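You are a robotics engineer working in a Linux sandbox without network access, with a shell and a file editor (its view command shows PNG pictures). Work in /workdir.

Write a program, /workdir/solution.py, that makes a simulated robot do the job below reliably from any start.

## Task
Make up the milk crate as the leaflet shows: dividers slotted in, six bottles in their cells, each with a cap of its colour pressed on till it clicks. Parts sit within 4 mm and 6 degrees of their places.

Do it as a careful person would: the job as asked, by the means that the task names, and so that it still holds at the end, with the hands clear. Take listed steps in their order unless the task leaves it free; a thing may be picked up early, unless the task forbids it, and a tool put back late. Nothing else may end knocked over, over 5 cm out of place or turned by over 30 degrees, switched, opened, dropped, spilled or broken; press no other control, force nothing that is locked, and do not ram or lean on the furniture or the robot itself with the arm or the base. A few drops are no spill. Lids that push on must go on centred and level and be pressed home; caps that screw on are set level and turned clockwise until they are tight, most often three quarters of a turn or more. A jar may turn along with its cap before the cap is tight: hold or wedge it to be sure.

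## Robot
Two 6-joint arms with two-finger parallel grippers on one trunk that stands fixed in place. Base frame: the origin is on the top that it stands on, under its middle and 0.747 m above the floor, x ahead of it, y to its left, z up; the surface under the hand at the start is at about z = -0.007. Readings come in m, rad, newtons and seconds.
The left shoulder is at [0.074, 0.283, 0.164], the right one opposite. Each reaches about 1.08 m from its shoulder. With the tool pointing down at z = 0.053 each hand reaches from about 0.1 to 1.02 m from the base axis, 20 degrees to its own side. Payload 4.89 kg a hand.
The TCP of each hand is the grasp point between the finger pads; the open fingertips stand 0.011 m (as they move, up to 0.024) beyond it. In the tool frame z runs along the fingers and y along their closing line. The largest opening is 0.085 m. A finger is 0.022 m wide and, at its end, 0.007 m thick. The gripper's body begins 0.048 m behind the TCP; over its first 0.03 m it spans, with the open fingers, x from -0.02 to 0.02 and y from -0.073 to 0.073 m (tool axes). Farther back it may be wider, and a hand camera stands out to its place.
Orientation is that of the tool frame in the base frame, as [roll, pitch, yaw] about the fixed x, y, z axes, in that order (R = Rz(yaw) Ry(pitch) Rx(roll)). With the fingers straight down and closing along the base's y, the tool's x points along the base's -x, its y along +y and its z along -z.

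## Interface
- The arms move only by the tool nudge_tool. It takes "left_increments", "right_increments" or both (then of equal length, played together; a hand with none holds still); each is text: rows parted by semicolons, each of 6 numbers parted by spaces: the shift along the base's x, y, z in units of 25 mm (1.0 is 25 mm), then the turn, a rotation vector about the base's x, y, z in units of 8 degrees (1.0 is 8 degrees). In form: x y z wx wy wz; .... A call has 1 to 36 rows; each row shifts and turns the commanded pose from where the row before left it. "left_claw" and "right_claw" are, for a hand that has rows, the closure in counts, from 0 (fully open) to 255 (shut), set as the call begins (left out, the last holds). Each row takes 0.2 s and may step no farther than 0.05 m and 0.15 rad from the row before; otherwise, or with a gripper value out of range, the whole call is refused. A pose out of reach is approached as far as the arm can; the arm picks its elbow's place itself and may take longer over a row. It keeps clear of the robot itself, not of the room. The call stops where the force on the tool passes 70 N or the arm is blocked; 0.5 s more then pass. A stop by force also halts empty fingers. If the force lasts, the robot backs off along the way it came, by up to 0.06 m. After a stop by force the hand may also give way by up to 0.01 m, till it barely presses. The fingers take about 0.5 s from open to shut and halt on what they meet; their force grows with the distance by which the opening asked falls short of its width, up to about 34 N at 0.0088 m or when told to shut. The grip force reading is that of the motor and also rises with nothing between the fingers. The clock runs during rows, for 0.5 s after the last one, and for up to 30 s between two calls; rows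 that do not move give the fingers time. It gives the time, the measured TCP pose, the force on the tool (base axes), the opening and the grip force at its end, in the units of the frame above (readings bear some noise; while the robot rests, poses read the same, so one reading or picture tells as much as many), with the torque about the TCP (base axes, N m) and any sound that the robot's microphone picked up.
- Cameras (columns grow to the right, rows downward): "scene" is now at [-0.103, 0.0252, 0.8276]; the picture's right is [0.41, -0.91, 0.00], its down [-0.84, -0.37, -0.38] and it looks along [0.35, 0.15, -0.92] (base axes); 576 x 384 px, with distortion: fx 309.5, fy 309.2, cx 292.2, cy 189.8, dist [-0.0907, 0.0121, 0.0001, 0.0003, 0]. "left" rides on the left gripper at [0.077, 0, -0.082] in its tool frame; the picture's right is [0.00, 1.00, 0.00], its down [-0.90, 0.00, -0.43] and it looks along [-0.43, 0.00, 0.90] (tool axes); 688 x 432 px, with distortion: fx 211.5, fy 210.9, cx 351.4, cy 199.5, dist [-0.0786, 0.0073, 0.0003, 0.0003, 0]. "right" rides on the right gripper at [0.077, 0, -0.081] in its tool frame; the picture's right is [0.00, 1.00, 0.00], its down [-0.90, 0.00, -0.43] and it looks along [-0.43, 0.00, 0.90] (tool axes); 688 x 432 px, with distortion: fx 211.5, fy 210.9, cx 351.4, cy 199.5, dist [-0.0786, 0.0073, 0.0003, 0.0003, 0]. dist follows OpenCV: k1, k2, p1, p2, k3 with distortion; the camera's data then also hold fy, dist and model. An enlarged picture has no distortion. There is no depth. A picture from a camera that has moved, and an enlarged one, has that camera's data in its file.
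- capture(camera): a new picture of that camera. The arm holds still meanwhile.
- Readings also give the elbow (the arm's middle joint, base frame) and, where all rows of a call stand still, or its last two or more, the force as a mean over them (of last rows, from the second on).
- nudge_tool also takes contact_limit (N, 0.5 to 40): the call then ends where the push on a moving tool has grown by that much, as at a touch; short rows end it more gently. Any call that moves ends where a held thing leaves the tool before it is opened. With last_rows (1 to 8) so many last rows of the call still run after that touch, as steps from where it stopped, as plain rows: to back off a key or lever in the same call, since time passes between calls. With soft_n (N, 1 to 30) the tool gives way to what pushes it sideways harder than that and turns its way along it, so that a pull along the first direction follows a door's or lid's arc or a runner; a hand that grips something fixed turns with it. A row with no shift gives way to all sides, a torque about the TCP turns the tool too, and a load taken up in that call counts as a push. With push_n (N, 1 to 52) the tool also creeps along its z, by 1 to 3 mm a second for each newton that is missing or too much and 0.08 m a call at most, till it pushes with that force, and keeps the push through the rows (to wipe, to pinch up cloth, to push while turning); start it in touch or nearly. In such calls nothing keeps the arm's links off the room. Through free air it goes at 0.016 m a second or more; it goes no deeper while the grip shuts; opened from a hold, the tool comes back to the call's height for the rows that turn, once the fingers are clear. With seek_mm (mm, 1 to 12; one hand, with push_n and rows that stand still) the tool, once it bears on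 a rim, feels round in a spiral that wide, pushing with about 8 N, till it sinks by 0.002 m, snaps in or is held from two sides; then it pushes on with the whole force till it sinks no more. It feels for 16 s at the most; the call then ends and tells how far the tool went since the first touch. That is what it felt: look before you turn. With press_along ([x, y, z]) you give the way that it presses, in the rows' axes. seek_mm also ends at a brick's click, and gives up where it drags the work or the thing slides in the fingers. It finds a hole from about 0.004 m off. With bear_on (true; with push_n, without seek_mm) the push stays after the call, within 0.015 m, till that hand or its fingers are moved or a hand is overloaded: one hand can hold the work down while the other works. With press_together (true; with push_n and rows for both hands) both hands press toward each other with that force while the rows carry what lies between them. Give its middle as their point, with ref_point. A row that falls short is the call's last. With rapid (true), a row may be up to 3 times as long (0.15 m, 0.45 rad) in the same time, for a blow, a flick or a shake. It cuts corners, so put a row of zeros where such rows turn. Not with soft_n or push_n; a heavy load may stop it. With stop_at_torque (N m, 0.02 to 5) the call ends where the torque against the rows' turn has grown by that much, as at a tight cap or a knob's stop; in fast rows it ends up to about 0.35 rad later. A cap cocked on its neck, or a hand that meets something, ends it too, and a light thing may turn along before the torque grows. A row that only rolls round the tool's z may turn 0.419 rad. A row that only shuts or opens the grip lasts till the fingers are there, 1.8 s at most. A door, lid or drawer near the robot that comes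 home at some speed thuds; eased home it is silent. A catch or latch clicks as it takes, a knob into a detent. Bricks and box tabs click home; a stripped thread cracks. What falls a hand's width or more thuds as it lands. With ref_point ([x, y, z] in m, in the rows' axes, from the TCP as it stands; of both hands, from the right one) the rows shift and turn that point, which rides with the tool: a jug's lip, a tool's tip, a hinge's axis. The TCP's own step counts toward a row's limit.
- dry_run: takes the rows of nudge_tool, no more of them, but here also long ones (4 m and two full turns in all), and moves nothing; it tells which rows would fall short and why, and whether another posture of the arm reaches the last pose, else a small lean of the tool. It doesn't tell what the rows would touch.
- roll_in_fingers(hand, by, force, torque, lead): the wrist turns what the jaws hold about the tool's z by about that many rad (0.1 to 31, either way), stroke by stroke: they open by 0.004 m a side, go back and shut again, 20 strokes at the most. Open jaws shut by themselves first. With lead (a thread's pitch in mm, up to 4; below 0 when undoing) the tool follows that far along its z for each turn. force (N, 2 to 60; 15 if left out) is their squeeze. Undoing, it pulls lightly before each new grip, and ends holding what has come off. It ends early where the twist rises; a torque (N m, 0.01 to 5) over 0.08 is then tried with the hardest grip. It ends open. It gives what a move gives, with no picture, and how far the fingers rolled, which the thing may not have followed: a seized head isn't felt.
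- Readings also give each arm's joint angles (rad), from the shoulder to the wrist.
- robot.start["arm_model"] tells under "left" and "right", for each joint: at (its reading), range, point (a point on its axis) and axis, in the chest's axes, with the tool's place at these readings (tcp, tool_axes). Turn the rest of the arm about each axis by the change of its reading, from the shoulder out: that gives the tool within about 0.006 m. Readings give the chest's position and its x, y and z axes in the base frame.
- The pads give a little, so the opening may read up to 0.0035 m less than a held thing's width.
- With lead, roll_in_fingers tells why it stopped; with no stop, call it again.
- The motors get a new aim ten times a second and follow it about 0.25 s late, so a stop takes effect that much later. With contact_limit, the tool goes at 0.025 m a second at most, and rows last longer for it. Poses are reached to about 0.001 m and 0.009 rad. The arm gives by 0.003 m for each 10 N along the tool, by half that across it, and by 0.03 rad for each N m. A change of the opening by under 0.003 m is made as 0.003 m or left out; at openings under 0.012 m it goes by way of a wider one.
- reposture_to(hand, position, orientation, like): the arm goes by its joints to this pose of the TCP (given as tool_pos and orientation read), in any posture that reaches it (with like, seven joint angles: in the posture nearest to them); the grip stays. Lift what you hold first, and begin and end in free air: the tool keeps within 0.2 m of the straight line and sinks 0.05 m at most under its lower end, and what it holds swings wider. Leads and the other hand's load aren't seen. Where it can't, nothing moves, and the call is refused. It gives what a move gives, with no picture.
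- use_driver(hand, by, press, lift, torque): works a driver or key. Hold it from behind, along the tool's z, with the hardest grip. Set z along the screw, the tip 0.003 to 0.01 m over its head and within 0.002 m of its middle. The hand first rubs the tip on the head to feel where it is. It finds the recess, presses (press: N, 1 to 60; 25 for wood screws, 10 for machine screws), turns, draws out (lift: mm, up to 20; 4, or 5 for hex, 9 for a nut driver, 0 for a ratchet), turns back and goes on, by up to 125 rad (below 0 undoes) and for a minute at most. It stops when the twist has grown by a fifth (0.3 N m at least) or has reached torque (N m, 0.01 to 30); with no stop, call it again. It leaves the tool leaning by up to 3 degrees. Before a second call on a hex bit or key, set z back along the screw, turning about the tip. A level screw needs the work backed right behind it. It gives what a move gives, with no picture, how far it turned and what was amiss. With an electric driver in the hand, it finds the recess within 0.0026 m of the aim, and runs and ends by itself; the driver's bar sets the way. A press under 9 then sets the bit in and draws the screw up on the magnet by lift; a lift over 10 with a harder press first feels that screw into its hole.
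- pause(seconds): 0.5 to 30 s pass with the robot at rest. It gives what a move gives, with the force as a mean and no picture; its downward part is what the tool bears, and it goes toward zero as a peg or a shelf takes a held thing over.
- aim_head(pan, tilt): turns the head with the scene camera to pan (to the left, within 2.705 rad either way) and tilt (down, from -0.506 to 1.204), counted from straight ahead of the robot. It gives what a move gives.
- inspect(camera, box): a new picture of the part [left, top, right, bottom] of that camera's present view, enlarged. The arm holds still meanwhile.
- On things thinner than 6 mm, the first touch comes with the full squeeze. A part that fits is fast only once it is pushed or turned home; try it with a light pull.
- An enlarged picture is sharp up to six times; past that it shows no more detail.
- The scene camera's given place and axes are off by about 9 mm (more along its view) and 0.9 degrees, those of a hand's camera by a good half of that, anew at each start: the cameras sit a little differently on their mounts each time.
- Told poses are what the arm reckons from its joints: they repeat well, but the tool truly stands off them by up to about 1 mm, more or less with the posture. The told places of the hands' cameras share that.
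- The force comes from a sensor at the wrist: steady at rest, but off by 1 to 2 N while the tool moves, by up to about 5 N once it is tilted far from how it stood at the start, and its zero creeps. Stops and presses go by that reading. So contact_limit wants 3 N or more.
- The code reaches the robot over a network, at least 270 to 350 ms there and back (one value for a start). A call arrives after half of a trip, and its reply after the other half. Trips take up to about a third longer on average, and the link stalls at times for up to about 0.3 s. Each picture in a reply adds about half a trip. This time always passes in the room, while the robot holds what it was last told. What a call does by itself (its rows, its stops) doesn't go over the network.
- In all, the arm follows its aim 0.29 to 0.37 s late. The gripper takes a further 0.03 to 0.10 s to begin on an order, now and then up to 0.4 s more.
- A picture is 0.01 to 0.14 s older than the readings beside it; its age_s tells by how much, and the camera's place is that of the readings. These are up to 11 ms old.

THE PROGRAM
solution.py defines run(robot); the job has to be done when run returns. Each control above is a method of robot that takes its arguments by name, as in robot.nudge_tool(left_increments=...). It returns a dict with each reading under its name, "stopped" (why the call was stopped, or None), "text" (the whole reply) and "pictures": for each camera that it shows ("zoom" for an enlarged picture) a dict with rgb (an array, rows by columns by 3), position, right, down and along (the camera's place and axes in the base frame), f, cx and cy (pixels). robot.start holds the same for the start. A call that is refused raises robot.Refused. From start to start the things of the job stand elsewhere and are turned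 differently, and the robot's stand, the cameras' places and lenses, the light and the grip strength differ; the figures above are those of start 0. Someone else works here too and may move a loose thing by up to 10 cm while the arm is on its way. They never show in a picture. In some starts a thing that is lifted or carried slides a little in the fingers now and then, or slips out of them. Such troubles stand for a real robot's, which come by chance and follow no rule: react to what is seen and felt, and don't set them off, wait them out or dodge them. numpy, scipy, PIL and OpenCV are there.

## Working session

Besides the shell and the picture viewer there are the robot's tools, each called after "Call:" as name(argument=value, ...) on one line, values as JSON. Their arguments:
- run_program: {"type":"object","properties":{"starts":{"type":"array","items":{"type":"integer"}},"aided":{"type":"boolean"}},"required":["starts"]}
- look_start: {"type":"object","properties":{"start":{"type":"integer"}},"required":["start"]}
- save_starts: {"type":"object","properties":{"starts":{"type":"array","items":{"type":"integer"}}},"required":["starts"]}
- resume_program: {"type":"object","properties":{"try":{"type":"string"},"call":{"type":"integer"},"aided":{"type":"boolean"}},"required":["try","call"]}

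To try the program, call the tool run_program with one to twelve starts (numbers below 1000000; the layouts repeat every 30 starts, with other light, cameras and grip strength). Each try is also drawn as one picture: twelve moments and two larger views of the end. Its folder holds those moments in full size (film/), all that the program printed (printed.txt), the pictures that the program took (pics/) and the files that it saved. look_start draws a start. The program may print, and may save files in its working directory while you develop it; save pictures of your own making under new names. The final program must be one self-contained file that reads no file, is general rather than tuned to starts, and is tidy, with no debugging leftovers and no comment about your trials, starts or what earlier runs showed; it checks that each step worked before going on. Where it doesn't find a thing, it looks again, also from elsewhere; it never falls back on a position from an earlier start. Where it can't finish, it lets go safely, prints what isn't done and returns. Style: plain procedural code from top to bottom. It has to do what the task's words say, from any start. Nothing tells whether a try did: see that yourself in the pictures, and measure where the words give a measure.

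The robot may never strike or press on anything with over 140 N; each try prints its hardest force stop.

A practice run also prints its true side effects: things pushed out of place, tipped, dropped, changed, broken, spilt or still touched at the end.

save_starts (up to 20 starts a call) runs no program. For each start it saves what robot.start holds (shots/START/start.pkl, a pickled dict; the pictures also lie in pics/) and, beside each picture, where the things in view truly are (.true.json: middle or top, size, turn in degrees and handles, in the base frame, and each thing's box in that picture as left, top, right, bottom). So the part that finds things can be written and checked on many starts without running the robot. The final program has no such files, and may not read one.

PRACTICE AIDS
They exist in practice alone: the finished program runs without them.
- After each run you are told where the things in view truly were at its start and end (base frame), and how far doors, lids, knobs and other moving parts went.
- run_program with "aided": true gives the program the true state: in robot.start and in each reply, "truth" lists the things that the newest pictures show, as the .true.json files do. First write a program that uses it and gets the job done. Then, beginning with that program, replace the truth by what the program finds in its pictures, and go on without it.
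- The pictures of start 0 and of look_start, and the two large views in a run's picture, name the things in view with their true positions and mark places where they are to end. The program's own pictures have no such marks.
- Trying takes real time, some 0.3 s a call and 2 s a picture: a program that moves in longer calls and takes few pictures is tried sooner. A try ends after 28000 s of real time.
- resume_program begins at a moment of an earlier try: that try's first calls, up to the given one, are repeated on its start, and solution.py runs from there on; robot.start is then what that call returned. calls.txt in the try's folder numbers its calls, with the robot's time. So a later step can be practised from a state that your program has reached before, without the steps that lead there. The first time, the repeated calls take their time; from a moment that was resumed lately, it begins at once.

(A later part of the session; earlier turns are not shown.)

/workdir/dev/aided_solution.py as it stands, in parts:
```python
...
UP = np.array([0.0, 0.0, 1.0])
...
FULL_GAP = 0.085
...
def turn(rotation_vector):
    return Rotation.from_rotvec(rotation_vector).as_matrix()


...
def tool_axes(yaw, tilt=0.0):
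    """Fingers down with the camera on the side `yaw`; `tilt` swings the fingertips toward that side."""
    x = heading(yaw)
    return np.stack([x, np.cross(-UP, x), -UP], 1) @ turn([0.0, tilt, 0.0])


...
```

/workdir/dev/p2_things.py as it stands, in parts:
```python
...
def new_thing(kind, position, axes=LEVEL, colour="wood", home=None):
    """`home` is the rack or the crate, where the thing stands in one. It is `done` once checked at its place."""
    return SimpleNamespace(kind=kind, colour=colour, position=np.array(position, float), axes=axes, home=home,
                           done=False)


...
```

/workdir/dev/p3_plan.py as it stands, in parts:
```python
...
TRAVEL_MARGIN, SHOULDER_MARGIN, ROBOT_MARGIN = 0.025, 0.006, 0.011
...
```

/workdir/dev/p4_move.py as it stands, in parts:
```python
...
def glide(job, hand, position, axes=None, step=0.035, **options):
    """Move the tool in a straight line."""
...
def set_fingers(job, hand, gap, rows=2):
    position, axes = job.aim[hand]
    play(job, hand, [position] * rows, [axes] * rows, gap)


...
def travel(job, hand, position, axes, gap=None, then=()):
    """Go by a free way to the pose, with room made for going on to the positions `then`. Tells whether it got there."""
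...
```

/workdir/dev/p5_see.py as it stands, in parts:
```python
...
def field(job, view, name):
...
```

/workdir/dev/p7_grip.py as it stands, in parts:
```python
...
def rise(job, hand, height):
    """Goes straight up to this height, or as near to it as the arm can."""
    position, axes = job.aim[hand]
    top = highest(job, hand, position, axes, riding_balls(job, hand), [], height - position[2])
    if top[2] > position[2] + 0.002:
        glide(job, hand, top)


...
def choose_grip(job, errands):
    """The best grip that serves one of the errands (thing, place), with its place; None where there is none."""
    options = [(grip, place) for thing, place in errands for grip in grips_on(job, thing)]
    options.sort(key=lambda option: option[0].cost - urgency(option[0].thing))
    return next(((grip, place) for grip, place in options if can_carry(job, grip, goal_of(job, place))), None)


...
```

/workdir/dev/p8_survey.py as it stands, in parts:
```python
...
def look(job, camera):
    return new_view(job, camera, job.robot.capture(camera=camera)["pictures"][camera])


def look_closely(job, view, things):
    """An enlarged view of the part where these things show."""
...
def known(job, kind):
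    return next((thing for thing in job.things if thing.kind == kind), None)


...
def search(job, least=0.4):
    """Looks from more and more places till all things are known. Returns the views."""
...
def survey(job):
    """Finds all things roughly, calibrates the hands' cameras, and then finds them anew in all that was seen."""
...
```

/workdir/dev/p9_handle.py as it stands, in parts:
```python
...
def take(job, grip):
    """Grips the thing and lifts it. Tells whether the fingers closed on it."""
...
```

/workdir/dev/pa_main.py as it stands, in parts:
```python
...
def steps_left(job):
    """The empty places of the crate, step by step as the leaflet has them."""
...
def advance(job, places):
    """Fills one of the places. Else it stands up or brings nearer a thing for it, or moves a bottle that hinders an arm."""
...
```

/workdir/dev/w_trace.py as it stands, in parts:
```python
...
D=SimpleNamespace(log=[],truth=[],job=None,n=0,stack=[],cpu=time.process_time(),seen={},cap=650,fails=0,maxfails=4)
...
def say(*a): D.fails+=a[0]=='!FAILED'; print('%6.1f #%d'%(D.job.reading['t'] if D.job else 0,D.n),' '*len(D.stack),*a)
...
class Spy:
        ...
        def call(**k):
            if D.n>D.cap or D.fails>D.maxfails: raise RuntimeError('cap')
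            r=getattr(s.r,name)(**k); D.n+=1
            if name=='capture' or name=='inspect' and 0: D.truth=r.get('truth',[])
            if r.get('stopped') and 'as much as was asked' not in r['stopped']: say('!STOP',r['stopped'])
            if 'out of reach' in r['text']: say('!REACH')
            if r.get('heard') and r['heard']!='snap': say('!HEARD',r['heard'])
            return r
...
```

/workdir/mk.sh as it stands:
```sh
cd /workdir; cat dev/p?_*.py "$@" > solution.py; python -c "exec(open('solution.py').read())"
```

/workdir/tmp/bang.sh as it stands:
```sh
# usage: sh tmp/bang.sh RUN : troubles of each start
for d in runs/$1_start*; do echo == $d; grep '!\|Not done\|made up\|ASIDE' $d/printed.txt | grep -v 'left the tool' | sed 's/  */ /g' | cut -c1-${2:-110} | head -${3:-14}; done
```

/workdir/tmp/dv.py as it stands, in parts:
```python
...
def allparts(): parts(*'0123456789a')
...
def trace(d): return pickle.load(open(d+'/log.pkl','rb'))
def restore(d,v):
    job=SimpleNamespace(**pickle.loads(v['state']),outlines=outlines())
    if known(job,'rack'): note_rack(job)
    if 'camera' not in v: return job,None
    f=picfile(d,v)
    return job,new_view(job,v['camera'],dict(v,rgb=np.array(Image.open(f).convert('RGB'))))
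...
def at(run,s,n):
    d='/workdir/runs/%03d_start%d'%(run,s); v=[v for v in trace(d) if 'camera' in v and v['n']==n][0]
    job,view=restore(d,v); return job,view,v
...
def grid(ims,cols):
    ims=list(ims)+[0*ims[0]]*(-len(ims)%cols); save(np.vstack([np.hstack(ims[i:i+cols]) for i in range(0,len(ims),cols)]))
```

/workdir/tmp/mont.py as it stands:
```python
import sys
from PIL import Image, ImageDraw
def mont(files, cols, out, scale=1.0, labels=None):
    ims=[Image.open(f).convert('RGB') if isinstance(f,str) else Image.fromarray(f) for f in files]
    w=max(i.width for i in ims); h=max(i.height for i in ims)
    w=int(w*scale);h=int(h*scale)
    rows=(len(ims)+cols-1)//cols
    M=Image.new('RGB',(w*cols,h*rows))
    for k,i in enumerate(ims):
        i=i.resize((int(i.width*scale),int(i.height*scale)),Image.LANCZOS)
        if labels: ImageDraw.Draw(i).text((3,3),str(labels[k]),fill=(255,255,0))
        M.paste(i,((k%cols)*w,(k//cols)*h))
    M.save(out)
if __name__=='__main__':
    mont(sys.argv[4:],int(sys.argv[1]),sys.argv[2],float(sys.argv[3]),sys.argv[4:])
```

View /workdir/runs/027_start183/film.png

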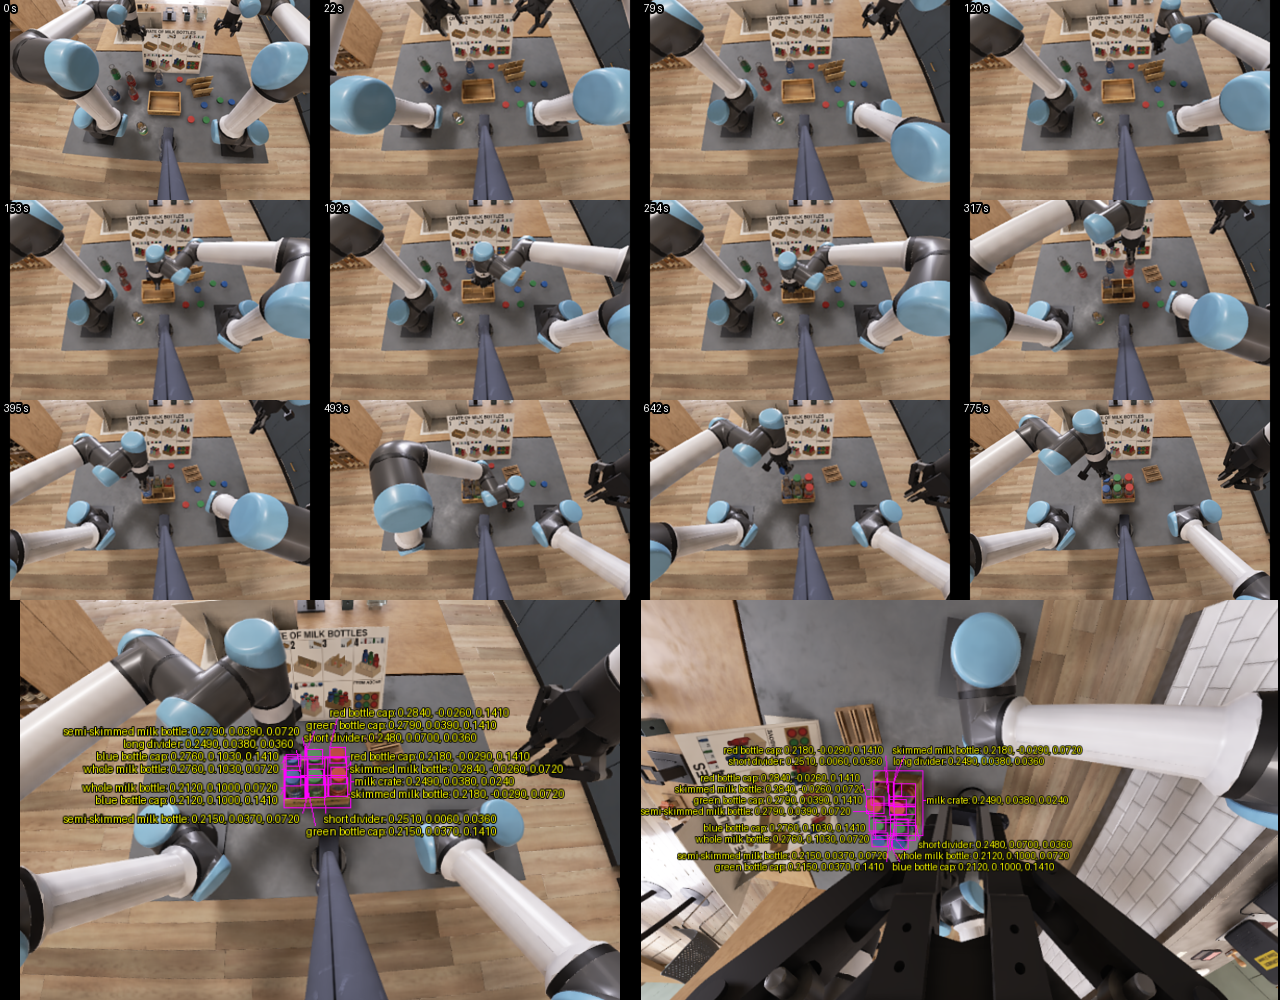

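```bash
cd /workdir
sed -n '/survey done/,$p' runs/028_start182/printed.txt | sed 's/  */ /g' | cut -c1-120 | head -22; grep -h 'measure sight\|measure sits\| hold \|touch lower' runs/028_start1{84,86,87,91,95}/printed.txt > tmp/all.txt; python - <<'E'
import re,numpy as np,collections
np.set_printoptions(precision=2,suppress=True)
R=collections.defaultdict(list)
for l in open('/workdir/tmp/all.txt'):
    m=re.search(r'(measure \w+|hold) (?:red |green |blue )?([a-z ]+) (-?[\d.]+) by .*err (\S+) (\S+) (\S+)(?: yaw (\S+))?',l)
    if m: R[m[1]+' '+m[2]].append([float(m[i] or 0) for i in (3,4,5,6,7)])
    elif 'touch' in l: R['t'].append(float(l.split()[-1]))
print(sorted(R.pop('t')))
for k,v in R.items(): v=np.array(v); print(k,len(v),'min score',v[:,0].min(),'mean',v.mean(0),'sd',v.std(0),'max',np.abs(v).max(0)[1:])
E
```

```text
 71.1 #34 survey done, table 0.0008 cpu 35
 71.1 #34 --- long divider right tilt 0.0 [ 0.53 -0.307 0.009] -> [0. 0. 0.008] cpu 35
 84.0 #36 measure close_in rack 0.27 by 3.1 ?
 86.3 #38 measure close_in rack 0.30 by 0.6 ?
 99.6 #46 measure sight crate 0.60 by 0.7 err 0.8 0.1 -1.8 yaw -0.3
 109.3 #50 touch squar 12.0
 118.0 #54 touch lower 57.4
 119.1 #55 tq 0.17
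 128.7 #58 touch lower -0.4
 133.5 #63 measure sits_well crate 0.75 by 0.8 err 0.1 0.5 -1.8 yaw -0.6
 133.5 #63 measure sits_well long divider 0.48 by 5.4 err 6.3 0.8 -1.8 yaw -0.7
 133.5 #63 --- short divider right tilt 0.0 [ 0.439 -0.299 0.009] -> [0.032 0. 0.008] cpu 37
 137.0 #65 measure close_in rack 0.27 by 1.6 ?
 139.4 #67 measure close_in rack 0.33 by 0.3 ?
 148.0 #72 !STOP stopped in row 4 (right hand): the held thing left the tool; the commanded pose is now the measured one
 149.6 #72 !FAILED put [0.0853, 0.0]
 149.6 #72 !FAILED put [0.0853, 0.0]
 149.6 #72 !LETGO
 152.7 #74 !SEARCH ['short divider']
 174.4 #88 stock 7 True [] [('short divider', [0.413, 0.481, 0.003], 'lying')]
 174.4 #88 --- short divider right tilt 0.0 [ 0.484 -0.303 0.009] -> [0.032 0. 0.008] cpu 40
 181.9 #90 measure close_in rack 0.28 by 0.9 ?
[-1.7, -1.6, -1.6, -1.5, -0.9, -0.9, -0.9, -0.8, -0.8, -0.8, -0.8, -0.6, -0.6, -0.6, -0.5, -0.5, -0.4, -0.4, -0.4, -0.4, -0.3, -0.3, -0.2, -0.2, -0.2, -0.2, -0.2, -0.2, -0.1, -0.1, -0.1, -0.1, -0.1, -0.1, 0.0, -0.0, 0.0, 0.0, 0.0, -0.0, 0.0, -0.0, 0.1, 0.1, 0.1, 0.1, 0.1, 0.2, 0.2, 0.2, 0.2, 0.2, 0.2, 0.3, 0.3, 0.3, 0.4, 0.4, 0.4, 0.4, 0.4, 0.5, 0.6, 0.7, 0.8, 0.9, 0.9, 0.9, 1.0, 1.0, 1.1, 1.1, 1.1, 1.2, 1.3, 1.4, 1.7, 10.8, 57.4]
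measure sight crate 45 min score 0.42 mean [ 0.58  0.28 -0.18 -1.02  0.06] sd [0.08 0.55 0.89 0.5  0.41] max [1.4 2.1 1.8 0.8]
measure sits_well crate 45 min score 0.4 mean [ 0.69 -0.02 -0.1  -1.01  0.02] sd [0.12 0.48 0.75 0.49 0.39] max [1.3 1.8 1.6 0.8]
measure sits_well long divider 5 min score 0.46 mean [ 0.58  0.04  0.1  -1.   -0.14] sd [0.08 4.36 0.38 0.49 0.4 ] max [5.6 0.7 1.5 0.8]
measure sits_well short divider 10 min score 0.66 mean [ 0.71  0.05  0.15 -1.    0.05] sd [0.03 2.79 0.25 0.49 0.3 ] max [4.5 0.5 1.5 0.6]
hold bottle 30 min score 0.84 mean [ 1.09 -0.26 -0.04 -1.01  0.  ] sd [0.14 0.54 0.43 0.5  0.  ] max [1.3 1.  1.8 0. ]
measure sits_well bottle 30 min score 0.58 mean [ 0.73  0.29 -0.12 -1.02  0.  ] sd [0.09 0.51 0.44 0.49 0.  ] max [1.3 1.  1.6 0. ]
hold cap 30 min score 0.68 mean [ 0.78 -0.7   0.19 -0.04  0.  ] sd [0.05 0.65 0.43 0.77 0.  ] max [2.1 1.3 1.6 0. ]
measure sight bottle 30 min score 0.65 mean [ 0.79  0.14  0.08 -1.02  0.  ] sd [0.08 0.45 0.5  0.51 0.  ] max [1.2 1.7 1.8 0. ]
```

```bash
cd /workdir && cat > dev/x11.py <<'E'
# drop experiment: drop a divider over the rack, take views round it
def views_round(job,c,tag):
    n=0; spot=new_thing('crate',c-0.0*UP); spot2=new_thing('crate',c,turn(np.pi/2*UP))
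    for yaw,tilt in ((0,-.45),(1.57,-.1),(3.14,.45),(3.14,-.3),(4.7,-.3),(2.3,-.3),(4,-.3)):
        A=tool_axes(yaw,tilt); p=c+.03*UP-0.30*(A@[-.43,0,.9])-A@[.077,0,-.082]
        for h in ('right','left'):
            if travel(job,h,p,A,FULL_GAP):
                v=look(job,h); look_closely(job,v,[spot,spot2]); n+=1; break
    say('!VIEWS',tag,n,[t for t in D.truth if 'div' in t['name'] and (t['tilt'] or 1)])
def make_up(job):
    survey(job); rng=np.random.default_rng(int(abs(job.table)*1e7)); rack=known(job,'rack')
    if rng.random()<.6: advance(job,steps_left(job)[0])
    place=steps_left(job)[0][0]
    g,place=choose_grip(job,[(t,place) for t in job.things if t.kind==place.kind])
    g.lifted=g.position+rng.uniform(.07,.16)*UP
    take(job,g); h=g.hand; A=job.aim[h][1]
    glide(job,h,job.aim[h][0]+rng.choice([-1,1])*rng.uniform(.002,.008)*A[:,1],A@turn(rng.normal(0,.03,3)))
    set_fingers(job,h,.02); job.held[h]=None; rise(job,h,.25)
    views_round(job,rack.position,'drop')
E
sh mk.sh dev/w_trace.py dev/x11.py
```

```text
(no output)
```

Call:
run_program(starts=[188,193,194,196,197,199,200,201], aided=true)

```text
start 188: the program ran to its end; ended at 178 s after 85 calls; force stops 0; side effects: none; picture: runs/029_start188/film.png
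truly, at the start (base frame, m): milk crate middle [0.327, -0.049, 0.033], turned -66.0 degrees; long divider middle [0.506, -0.232, 0.045], turned -69.0 degrees; short divider middle [0.422, -0.264, 0.045], turned -69.0 degrees; short divider middle [0.464, -0.248, 0.045], turned -69.0 degrees; whole milk bottle middle [0.218, 0.305, 0.073], turned -7.0 degrees; whole milk bottle middle [0.141, -0.099, 0.073], turned 53.0 degrees; semi-skimmed milk bottle middle [0.379, 0.161, 0.073], turned -13.0 degrees; semi-skimmed milk bottle middle [0.243, 0.14, 0.073], turned 169.0 degrees; skimmed milk bottle middle [0.162, 0.31, 0.073], turned -83.0 degrees; skimmed milk bottle middle [0.043, 0.14, 0.073], turned -108.0 degrees; blue bottle cap middle [0.636, -0.299, 0.007], turned 171.0 degrees; blue bottle cap middle [0.283, -0.285, 0.007], turned -1.0 degrees; green bottle cap middle [0.398, -0.398, 0.007], turned -173.0 degrees; green bottle cap middle [0.334, -0.447, 0.007], turned 122.0 degrees; red bottle cap middle [0.479, -0.015, 0.007], turned -119.0 degrees; red bottle cap middle [0.195, -0.315, 0.007], turned 83.0 degrees
truly, at the end (base frame, m): milk crate middle [0.327, -0.049, 0.033], turned -66.0 degrees; long divider middle [0.502, -0.237, 0.026], turned -69.0 degrees; short divider middle [0.422, -0.264, 0.045], turned -69.0 degrees; short divider middle [0.462, -0.249, 0.045], turned -69.0 degrees; whole milk bottle middle [0.218, 0.305, 0.073], turned -7.0 degrees; whole milk bottle middle [0.141, -0.099, 0.073], turned 53.0 degrees; semi-skimmed milk bottle middle [0.379, 0.161, 0.073], turned -13.0 degrees; semi-skimmed milk bottle middle [0.243, 0.14, 0.073], turned 169.0 degrees; skimmed milk bottle middle [0.162, 0.31, 0.073], turned -83.0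 degrees; skimmed milk bottle middle [0.043, 0.14, 0.073], turned -108.0 degrees; blue bottle cap middle [0.636, -0.299, 0.007], turned 171.0 degrees; blue bottle cap middle [0.283, -0.285, 0.007], turned -1.0 degrees; green bottle cap middle [0.398, -0.398, 0.007], turned -173.0 degrees; green bottle cap middle [0.334, -0.447, 0.007], turned 122.0 degrees; red bottle cap middle [0.479, -0.015, 0.007], turned -119.0 degrees; red bottle cap middle [0.195, -0.315, 0.007], turned 83.0 degrees

start 193: the program ran to its end; ended at 210 s after 111 calls; force stops 0; side effects: none; picture: runs/029_start193/film.png
truly, at the start (base frame, m): milk crate middle [0.368, -0.003, 0.03], turned 28.0 degrees; long divider middle [0.503, -0.199, 0.042], turned -72.0 degrees; short divider middle [0.418, -0.227, 0.042], turned -72.0 degrees; short divider middle [0.461, -0.213, 0.042], turned -72.0 degrees; whole milk bottle middle [-0.007, 0.189, 0.07], turned -155.0 degrees; whole milk bottle middle [0.184, -0.072, 0.07], turned -98.0 degrees; semi-skimmed milk bottle middle [0.198, 0.31, 0.07], turned 115.0 degrees; semi-skimmed milk bottle middle [0.457, 0.316, 0.07], turned 30.0 degrees; skimmed milk bottle middle [0.258, 0.186, 0.07], turned 155.0 degrees; skimmed milk bottle middle [0.362, 0.169, 0.07], turned -28.0 degrees; blue bottle cap middle [0.079, -0.222, 0.004], turned 69.0 degrees; blue bottle cap middle [0.313, -0.28, 0.004], turned -55.0 degrees; green bottle cap middle [0.237, -0.212, 0.004], turned 74.0 degrees; red bottle cap middle [0.187, 0.121, 0.004], turned 163.0 degrees; red bottle cap middle [0.482, -0.379, 0.004], turned -18.0 degrees; leaflet middle [0.627, 0.034, 0.13], turned -76.0 degrees
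truly, at the end (base frame, m): milk crate middle [0.368, -0.003, 0.03], turned 28.0 degrees; long divider middle [0.369, -0.002, 0.042], turned 29.0 degrees; short divider middle [0.417, -0.227, 0.042], turned -72.0 degrees; short divider middle [0.501, -0.207, 0.023], turned -83.0 degrees; whole milk bottle middle [-0.007, 0.189, 0.07], turned -155.0 degrees; whole milk bottle middle [0.184, -0.072, 0.07], turned -98.0 degrees; semi-skimmed milk bottle middle [0.198, 0.31, 0.07], turned 115.0 degrees; semi-skimmed milk bottle middle [0.457, 0.316, 0.07], turned 30.0 degrees; skimmed milk bottle middle [0.258, 0.186, 0.07], turned 155.0 degrees; skimmed milk bottle middle [0.362, 0.169, 0.07], turned -28.0 degrees; blue bottle cap middle [0.079, -0.222, 0.004], turned 69.0 degrees; blue bottle cap middle [0.313, -0.28, 0.004], turned -55.0 degrees; green bottle cap middle [0.237, -0.212, 0.004], turned 74.0 degrees; green bottle cap middle [0.169, -0.38, 0.004], turned 119.0 degrees; red bottle cap middle [0.187, 0.121, 0.004], turned 163.0 degrees; red bottle cap middle [0.482, -0.379, 0.004], turned -18.0 degrees

start 194: the program ran to its end; ended at 175 s after 85 calls; force stops 0; side effects: none; picture: runs/029_start194/film.png
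truly, at the start (base frame, m): milk crate middle [0.327, 0.053, 0.026], turned -100.0 degrees; long divider middle [0.411, -0.205, 0.038], turned -119.0 degrees; short divider middle [0.332, -0.162, 0.038], turned -119.0 degrees; short divider middle [0.372, -0.184, 0.038], turned -119.0 degrees; whole milk bottle middle [0.156, 0.276, 0.066], turned 129.0 degrees; whole milk bottle middle [0.579, 0.308, 0.066], turned 112.0 degrees; semi-skimmed milk bottle middle [0.243, 0.354, 0.066], turned 10.0 degrees; semi-skimmed milk bottle middle [0.439, 0.499, 0.066], turned -43.0 degrees; skimmed milk bottle middle [0.304, 0.494, 0.066], turned 138.0 degrees; skimmed milk bottle middle [0.417, 0.273, 0.066], turned 127.0 degrees; blue bottle cap middle [0.418, -0.349, 0.0], turned -43.0 degrees; blue bottle cap middle [0.437, -0.011, 0.0], turned -157.0 degrees; green bottle cap middle [0.162, -0.22, 0.0], turned 63.0 degrees; green bottle cap middle [0.163, -0.301, 0.0], turned 2.0 degrees; red bottle cap middle [0.18, 0.1, 0.0], turned -48.0 degrees; red bottle cap middle [0.235, -0.088, 0.0], turned -174.0 degrees
truly, at the end (base frame, m): milk crate middle [0.327, 0.053, 0.026], turned -100.0 degrees; long divider middle [0.46, -0.224, 0.022], turned -104.0 degrees; short divider middle [0.332, -0.162, 0.038], turned -119.0 degrees; short divider middle [0.371, -0.184, 0.038], turned -119.0 degrees; whole milk bottle middle [0.156, 0.276, 0.066], turned 129.0 degrees; whole milk bottle middle [0.579, 0.308, 0.066], turned 112.0 degrees; semi-skimmed milk bottle middle [0.243, 0.354, 0.066], turned 10.0 degrees; semi-skimmed milk bottle middle [0.439, 0.499, 0.066], turned -43.0 degrees; skimmed milk bottle middle [0.304, 0.494, 0.066], turned 138.0 degrees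; skimmed milk bottle middle [0.417, 0.273, 0.066], turned 127.0 degrees; blue bottle cap middle [0.418, -0.349, 0.0], turned -43.0 degrees; blue bottle cap middle [0.437, -0.011, 0.0], turned -157.0 degrees; green bottle cap middle [0.162, -0.22, 0.0], turned 63.0 degrees; green bottle cap middle [0.163, -0.301, 0.0], turned 2.0 degrees; red bottle cap middle [0.18, 0.1, 0.0], turned -48.0 degrees; red bottle cap middle [0.235, -0.088, 0.0], turned -174.0 degrees

start 196: the program ran to its end; ended at 216 s after 108 calls; force stops 0; side effects: none; picture: runs/029_start196/film.png
truly, at the start (base frame, m): milk crate middle [0.324, -0.145, 0.031], turned -173.0 degrees; long divider middle [0.431, -0.332, 0.043], turned -83.0 degrees; short divider middle [0.342, -0.343, 0.043], turned -83.0 degrees; short divider middle [0.386, -0.337, 0.043], turned -83.0 degrees; whole milk bottle middle [0.35, 0.005, 0.071], turned -69.0 degrees; whole milk bottle middle [0.218, 0.337, 0.071], turned 87.0 degrees; semi-skimmed milk bottle middle [0.248, 0.149, 0.071], turned -92.0 degrees; semi-skimmed milk bottle middle [0.354, 0.164, 0.071], turned 161.0 degrees; skimmed milk bottle middle [0.032, 0.154, 0.071], turned 101.0 degrees; skimmed milk bottle middle [0.224, 0.045, 0.071], turned 84.0 degrees; blue bottle cap middle [0.085, -0.089, 0.005], turned 51.0 degrees; blue bottle cap middle [0.223, -0.295, 0.005], turned -13.0 degrees; green bottle cap middle [0.371, -0.471, 0.005], turned 30.0 degrees; green bottle cap middle [0.075, -0.305, 0.005], turned 63.0 degrees; red bottle cap middle [0.269, -0.399, 0.005], turned -6.0 degrees; red bottle cap middle [0.086, -0.195, 0.005], turned 13.0 degrees
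truly, at the end (base frame, m): milk crate middle [0.324, -0.145, 0.031], turned -173.0 degrees; long divider middle [0.324, -0.146, 0.043], turned 7.0 degrees; short divider middle [0.341, -0.343, 0.043], turned -83.0 degrees; short divider middle [0.385, -0.331, 0.043], turned -83.0 degrees; whole milk bottle middle [0.35, 0.005, 0.071], turned -69.0 degrees; whole milk bottle middle [0.218, 0.337, 0.071], turned 87.0 degrees; semi-skimmed milk bottle middle [0.248, 0.149, 0.071], turned -92.0 degrees; semi-skimmed milk bottle middle [0.354, 0.164, 0.071], turned 161.0 degrees; skimmed milk bottle middle [0.032, 0.154, 0.071], turned 101.0 degrees; skimmed milk bottle middle [0.224, 0.045, 0.071], turned 84.0 degrees; blue bottle cap middle [0.085, -0.089, 0.005], turned 51.0 degrees; blue bottle cap middle [0.223, -0.295, 0.005], turned -13.0 degrees; green bottle cap middle [0.371, -0.471, 0.005], turned 30.0 degrees; green bottle cap middle [0.075, -0.305, 0.005], turned 63.0 degrees; red bottle cap middle [0.269, -0.399, 0.005], turned -6.0 degrees; red bottle cap middle [0.086, -0.195, 0.005], turned 13.0 degrees

start 197: the program ran to its end; ended at 171 s after 85 calls; force stops 0; side effects: none; picture: runs/029_start197/film.png
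truly, at the start (base frame, m): milk crate middle [0.322, 0.034, 0.03], turned -93.0 degrees; long divider middle [0.453, -0.21, 0.042], turned -97.0 degrees; short divider middle [0.363, -0.199, 0.042], turned -97.0 degrees; short divider middle [0.408, -0.205, 0.042], turned -97.0 degrees; whole milk bottle middle [0.534, 0.222, 0.07], turned -171.0 degrees; whole milk bottle middle [0.132, 0.209, 0.07], turned -24.0 degrees; semi-skimmed milk bottle middle [0.473, 0.388, 0.07], turned 141.0 degrees; semi-skimmed milk bottle middle [0.28, 0.283, 0.07], turned 83.0 degrees; skimmed milk bottle middle [0.219, 0.507, 0.07], turned -153.0 degrees; skimmed milk bottle middle [0.403, 0.189, 0.07], turned -160.0 degrees; blue bottle cap middle [0.445, 0.051, 0.004], turned 51.0 degrees; blue bottle cap middle [0.217, -0.213, 0.004], turned 43.0 degrees; green bottle cap middle [0.137, -0.04, 0.004], turned -83.0 degrees; green bottle cap middle [0.304, -0.332, 0.004], turned 156.0 degrees; red bottle cap middle [0.163, 0.085, 0.004], turned 31.0 degrees; red bottle cap middle [0.296, -0.132, 0.004], turned -46.0 degrees
truly, at the end (base frame, m): milk crate middle [0.322, 0.034, 0.03], turned -93.0 degrees; long divider middle [0.442, -0.268, 0.021], turned -101.0 degrees; short divider middle [0.363, -0.199, 0.042], turned -97.0 degrees; short divider middle [0.408, -0.205, 0.042], turned -97.0 degrees; whole milk bottle middle [0.534, 0.222, 0.07], turned -171.0 degrees; whole milk bottle middle [0.132, 0.209, 0.07], turned -24.0 degrees; semi-skimmed milk bottle middle [0.473, 0.388, 0.07], turned 141.0 degrees; semi-skimmed milk bottle middle [0.28, 0.283, 0.07], turned 83.0 degrees; skimmed milk bottle middle [0.219, 0.507, 0.07], turned -153.0 degrees; skimmed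 milk bottle middle [0.403, 0.189, 0.07], turned -160.0 degrees; blue bottle cap middle [0.445, 0.051, 0.004], turned 51.0 degrees; blue bottle cap middle [0.217, -0.213, 0.004], turned 43.0 degrees; green bottle cap middle [0.137, -0.04, 0.004], turned -83.0 degrees; green bottle cap middle [0.304, -0.332, 0.004], turned 156.0 degrees; red bottle cap middle [0.163, 0.085, 0.004], turned 31.0 degrees; red bottle cap middle [0.296, -0.132, 0.004], turned -46.0 degrees

start 199: the program ran to its end; ended at 165 s after 85 calls; force stops 0; side effects: none; picture: runs/029_start199/film.png
truly, at the start (base frame, m): milk crate middle [0.285, -0.018, 0.029], turned -99.0 degrees; long divider middle [0.411, -0.228, 0.041], turned -90.0 degrees; short divider middle [0.321, -0.229, 0.041], turned -90.0 degrees; short divider middle [0.366, -0.228, 0.041], turned -90.0 degrees; whole milk bottle middle [0.378, 0.325, 0.069], turned -54.0 degrees; whole milk bottle middle [0.157, 0.06, 0.069], turned 146.0 degrees; semi-skimmed milk bottle middle [0.23, 0.223, 0.069], turned 30.0 degrees; semi-skimmed milk bottle middle [0.392, 0.451, 0.069], turned -80.0 degrees; skimmed milk bottle middle [0.331, 0.187, 0.069], turned 18.0 degrees; skimmed milk bottle middle [0.209, 0.392, 0.069], turned -88.0 degrees; blue bottle cap middle [0.406, 0.034, 0.003], turned 174.0 degrees; blue bottle cap middle [0.121, -0.033, 0.003], turned -6.0 degrees; green bottle cap middle [0.277, -0.444, 0.003], turned -144.0 degrees; green bottle cap middle [0.395, -0.393, 0.003], turned -6.0 degrees; red bottle cap middle [0.161, -0.212, 0.003], turned -144.0 degrees; red bottle cap middle [0.247, -0.291, 0.003], turned -124.0 degrees
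truly, at the end (base frame, m): milk crate middle [0.285, -0.018, 0.029], turned -99.0 degrees; long divider middle [0.382, -0.228, 0.038], turned -90.0 degrees; short divider middle [0.321, -0.228, 0.041], turned -90.0 degrees; short divider middle [0.363, -0.228, 0.041], turned -90.0 degrees; whole milk bottle middle [0.378, 0.325, 0.069], turned -54.0 degrees; whole milk bottle middle [0.157, 0.06, 0.069], turned 146.0 degrees; semi-skimmed milk bottle middle [0.23, 0.223, 0.069], turned 30.0 degrees; semi-skimmed milk bottle middle [0.392, 0.451, 0.069], turned -80.0 degrees; skimmed milk bottle middle [0.331, 0.187, 0.069], turned 18.0 degrees; skimmed milk bottle middle [0.209, 0.392, 0.069], turned -88.0 degrees; blue bottle cap middle [0.406, 0.034, 0.003], turned 174.0 degrees; blue bottle cap middle [0.121, -0.033, 0.003], turned -6.0 degrees; green bottle cap middle [0.277, -0.444, 0.003], turned -144.0 degrees; green bottle cap middle [0.395, -0.393, 0.003], turned -6.0 degrees; red bottle cap middle [0.161, -0.212, 0.003], turned -144.0 degrees; red bottle cap middle [0.247, -0.291, 0.003], turned -124.0 degrees

start 200: the program ran to its end; ended at 226 s after 115 calls; force stops 0; side effects: none; picture: runs/029_start200/film.png
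truly, at the start (base frame, m): milk crate middle [0.297, 0.033, 0.023], turned -2.0 degrees; long divider middle [0.395, -0.235, 0.035], turned -91.0 degrees; short divider middle [0.305, -0.234, 0.035], turned -91.0 degrees; short divider middle [0.35, -0.235, 0.035], turned -91.0 degrees; whole milk bottle middle [0.239, 0.226, 0.063], turned -30.0 degrees; whole milk bottle middle [0.265, 0.325, 0.063], turned 95.0 degrees; semi-skimmed milk bottle middle [0.142, 0.197, 0.063], turned -48.0 degrees; semi-skimmed milk bottle middle [0.392, 0.392, 0.063], turned -106.0 degrees; skimmed milk bottle middle [0.53, 0.257, 0.063], turned 41.0 degrees; skimmed milk bottle middle [0.432, 0.168, 0.063], turned -127.0 degrees; blue bottle cap middle [0.215, -0.083, -0.003], turned 54.0 degrees; blue bottle cap middle [0.212, -0.195, -0.003], turned -81.0 degrees; green bottle cap middle [0.504, -0.403, -0.003], turned 175.0 degrees; green bottle cap middle [0.402, -0.402, -0.003], turned 144.0 degrees; red bottle cap middle [0.447, -0.061, -0.003], turned 151.0 degrees; red bottle cap middle [0.333, -0.101, -0.003], turned 38.0 degrees
truly, at the end (base frame, m): milk crate middle [0.298, 0.034, 0.023], turned -1.0 degrees; long divider middle [0.298, 0.034, 0.035], turned -1.0 degrees; short divider middle [0.306, -0.234, 0.035], turned -91.0 degrees; short divider middle [0.396, -0.32, 0.008], turned -117.0 degrees; whole milk bottle middle [0.239, 0.226, 0.063], turned -30.0 degrees; whole milk bottle middle [0.265, 0.325, 0.063], turned 95.0 degrees; semi-skimmed milk bottle middle [0.142, 0.197, 0.063], turned -48.0 degrees; semi-skimmed milk bottle middle [0.392, 0.392, 0.063], turned -106.0 degrees; skimmed milk bottle middle [0.53, 0.257, 0.063], turned 41.0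 degrees; skimmed milk bottle middle [0.432, 0.168, 0.063], turned -127.0 degrees; blue bottle cap middle [0.215, -0.083, -0.003], turned 54.0 degrees; blue bottle cap middle [0.212, -0.195, -0.003], turned -81.0 degrees; green bottle cap middle [0.504, -0.403, -0.003], turned 175.0 degrees; green bottle cap middle [0.404, -0.411, -0.003], turned 142.0 degrees; red bottle cap middle [0.447, -0.061, -0.003], turned 151.0 degrees; red bottle cap middle [0.333, -0.101, -0.003], turned 38.0 degrees

start 201: the program ran to its end; ended at 200 s after 99 calls; force stops 0; side effects: none; picture: runs/029_start201/film.png
truly, at the start (base frame, m): milk crate middle [0.29, 0.092, 0.028], turned -81.0 degrees; long divider middle [0.426, -0.161, 0.04], turned -76.0 degrees; short divider middle [0.339, -0.182, 0.04], turned -76.0 degrees; short divider middle [0.383, -0.171, 0.04], turned -76.0 degrees; whole milk bottle middle [0.154, 0.005, 0.068], turned 173.0 degrees; whole milk bottle middle [-0.044, 0.268, 0.068], turned 115.0 degrees; semi-skimmed milk bottle middle [0.225, 0.367, 0.068], turned 102.0 degrees; skimmed milk bottle middle [0.073, 0.085, 0.068], turned 133.0 degrees; skimmed milk bottle middle [0.215, 0.289, 0.068], turned 97.0 degrees; blue bottle cap middle [0.304, -0.454, 0.002], turned 99.0 degrees; blue bottle cap middle [0.446, -0.299, 0.002], turned 78.0 degrees; green bottle cap middle [0.325, -0.065, 0.002], turned -25.0 degrees; green bottle cap middle [0.25, -0.319, 0.002], turned 82.0 degrees; red bottle cap middle [0.24, -0.08, 0.002], turned -127.0 degrees; red bottle cap middle [0.09, -0.143, 0.002], turned -127.0 degrees; leaflet middle [0.573, 0.064, 0.128], turned -77.0 degrees
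truly, at the end (base frame, m): milk crate middle [0.29, 0.092, 0.028], turned -81.0 degrees; long divider middle [0.29, 0.093, 0.04], turned -81.0 degrees; short divider middle [0.337, -0.183, 0.04], turned -76.0 degrees; short divider middle [0.383, -0.18, 0.021], turned -76.0 degrees; whole milk bottle middle [0.154, 0.005, 0.068], turned 173.0 degrees; whole milk bottle middle [-0.044, 0.268, 0.068], turned 115.0 degrees; semi-skimmed milk bottle middle [0.225, 0.367, 0.068], turned 102.0 degrees; semi-skimmed milk bottle middle [0.187, 0.487, 0.068], turned 163.0 degrees; skimmed milk bottle middle [0.073, 0.085, 0.068], turned 133.0 degrees; skimmed milk bottle middle [0.215, 0.289, 0.068], turned 97.0 degrees; blue bottle cap middle [0.304, -0.454, 0.002], turned 99.0 degrees; blue bottle cap middle [0.446, -0.299, 0.002], turned 78.0 degrees; green bottle cap middle [0.325, -0.065, 0.002], turned -25.0 degrees; green bottle cap middle [0.25, -0.319, 0.002], turned 82.0 degrees; red bottle cap middle [0.24, -0.08, 0.002], turned -127.0 degrees; red bottle cap middle [0.09, -0.143, 0.002], turned -127.0 degrees
```

```bash
cd /workdir
cat > tmp/a6.py <<'E'
import sys; sys.path.insert(0,'tmp')
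import dv; dv.allparts(); from dv import *
ims=[]
for d in sorted(glob.glob('runs/029_start*')):
    V=[v for v in trace(d) if 'camera' in v and not v['stack']]
    print(d,len(V),[{k:t[k] for k in t if k not in('name','size')} for t in V[0]['truth'] if 'div' in t['name'] and t['tilt']>3])
    job,view=restore(d,V[1]); im=view.rgb; s=400/max(im.shape[:2]); im=cv2.resize(im,None,fx=s,fy=s,interpolation=cv2.INTER_AREA)
    ims.append(cv2.copyMakeBorder(im,0,400-im.shape[0],0,400-im.shape[1],0))
grid(ims,4)
E
python tmp/a6.py
```

```text
runs/029_start188 12 [{'centre': [0.502, -0.237, 0.026], 'yaw': -69.0, 'tilt': 90, 'foot_top_z': [0.024, 0.028]}, {'centre': [0.462, -0.249, 0.045], 'yaw': -69.0, 'tilt': 4, 'foot_top_z': [0.008, 0.082]}]
runs/029_start193 12 [{'centre': [0.501, -0.207, 0.023], 'yaw': -83.0, 'tilt': 90, 'foot_top_z': [0.021, 0.025]}]
runs/029_start194 12 [{'centre': [0.46, -0.224, 0.022], 'yaw': -104.0, 'tilt': 53, 'foot_top_z': [-0.007, 0.052]}]
runs/029_start196 10 []
runs/029_start197 12 [{'centre': [0.442, -0.268, 0.021], 'yaw': -101.0, 'tilt': 89, 'foot_top_z': [-0.003, 0.045]}]
runs/029_start199 12 [{'centre': [0.382, -0.228, 0.038], 'yaw': -90.0, 'tilt': 28, 'foot_top_z': [0.004, 0.071]}, {'centre': [0.363, -0.228, 0.041], 'yaw': -90.0, 'tilt': 4, 'foot_top_z': [0.004, 0.078]}]
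runs/029_start200 14 [{'centre': [0.396, -0.32, 0.008], 'yaw': -117.0, 'tilt': 96, 'foot_top_z': [-0.01, 0.026]}]
runs/029_start201 14 [{'centre': [0.337, -0.183, 0.04], 'yaw': -76.0, 'tilt': 4, 'foot_top_z': [0.003, 0.077]}, {'centre': [0.383, -0.18, 0.021], 'yaw': -76.0, 'tilt': 90, 'foot_top_z': [0.019, 0.023]}]
```

View /workdir/tmp/m1.png

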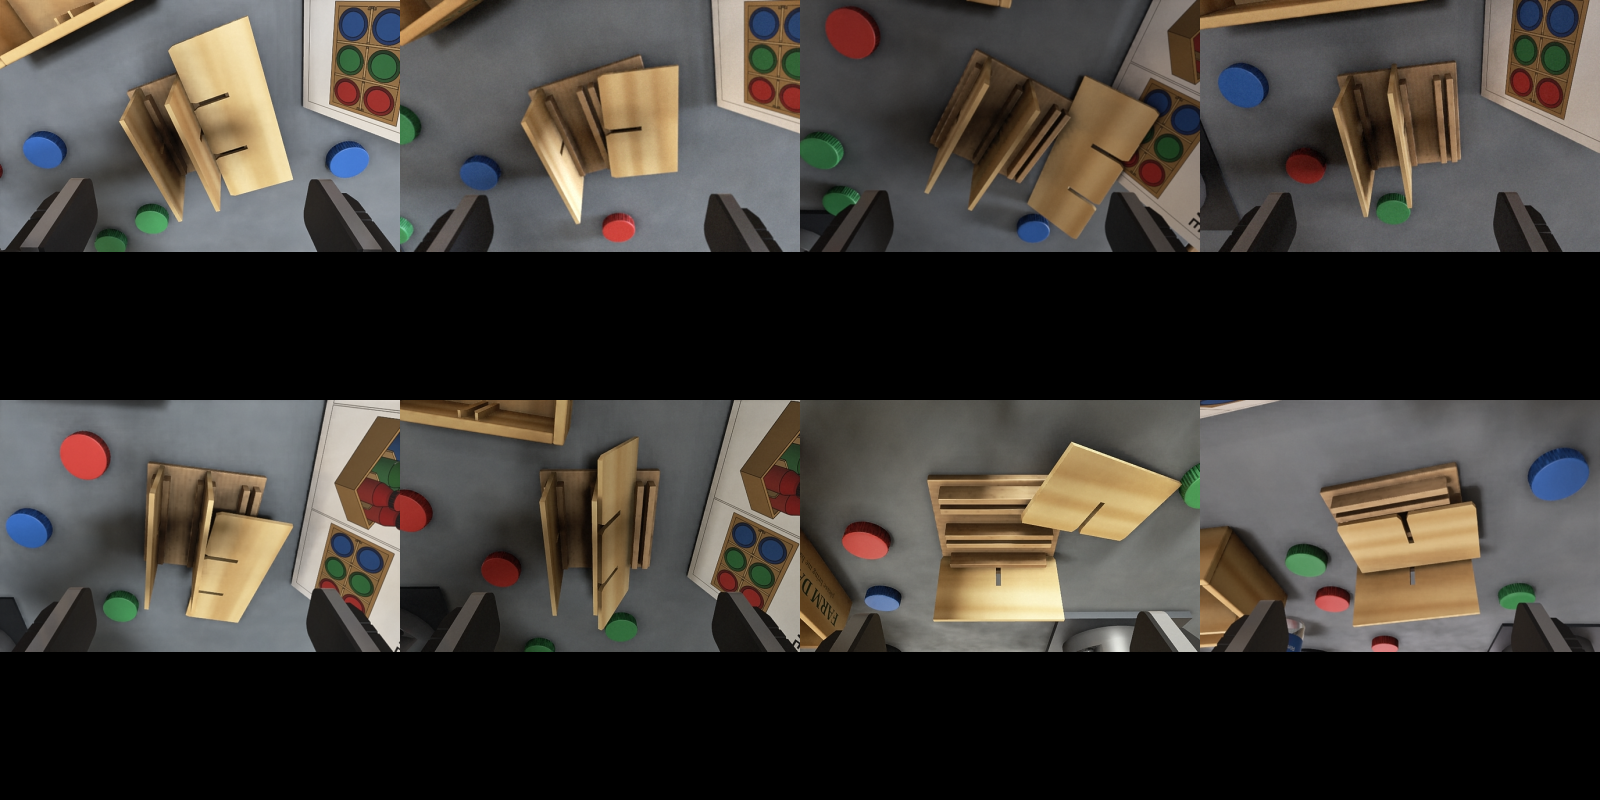

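```bash
cd /workdir && cat > tmp/a7.py <<'E'
import sys; sys.path.insert(0,'tmp')
import dv; dv.allparts(); from dv import *
ims=[]
for s,k in ((188,5),(193,3),(194,7),(197,5),(199,7),(200,3),(201,3),(196,5)):
    d='runs/029_start%d'%s
    V=[v for v in trace(d) if 'camera' in v and not v['stack']]
    job,view=restore(d,V[k])
    rgb = cv2.GaussianBlur(view.rgb.astype(np.float32), (0, 0), 1.2) * job.gains[view.camera]
    hue,sat,val=cv2.split(cv2.cvtColor(rgb, cv2.COLOR_RGB2HSV)); w=field(job,view,'wood')
    h=(cv2.applyColorMap(np.clip((hue-22)*10,0,255).astype(np.uint8),cv2.COLORMAP_JET)[...,::-1]*w[...,None]).astype(np.uint8)
    ims+=[cv2.resize(x,(392,246),interpolation=cv2.INTER_AREA) for x in (view.rgb,h)]
grid(ims,4)
E
python tmp/a7.py
```

```text
(no output)
```

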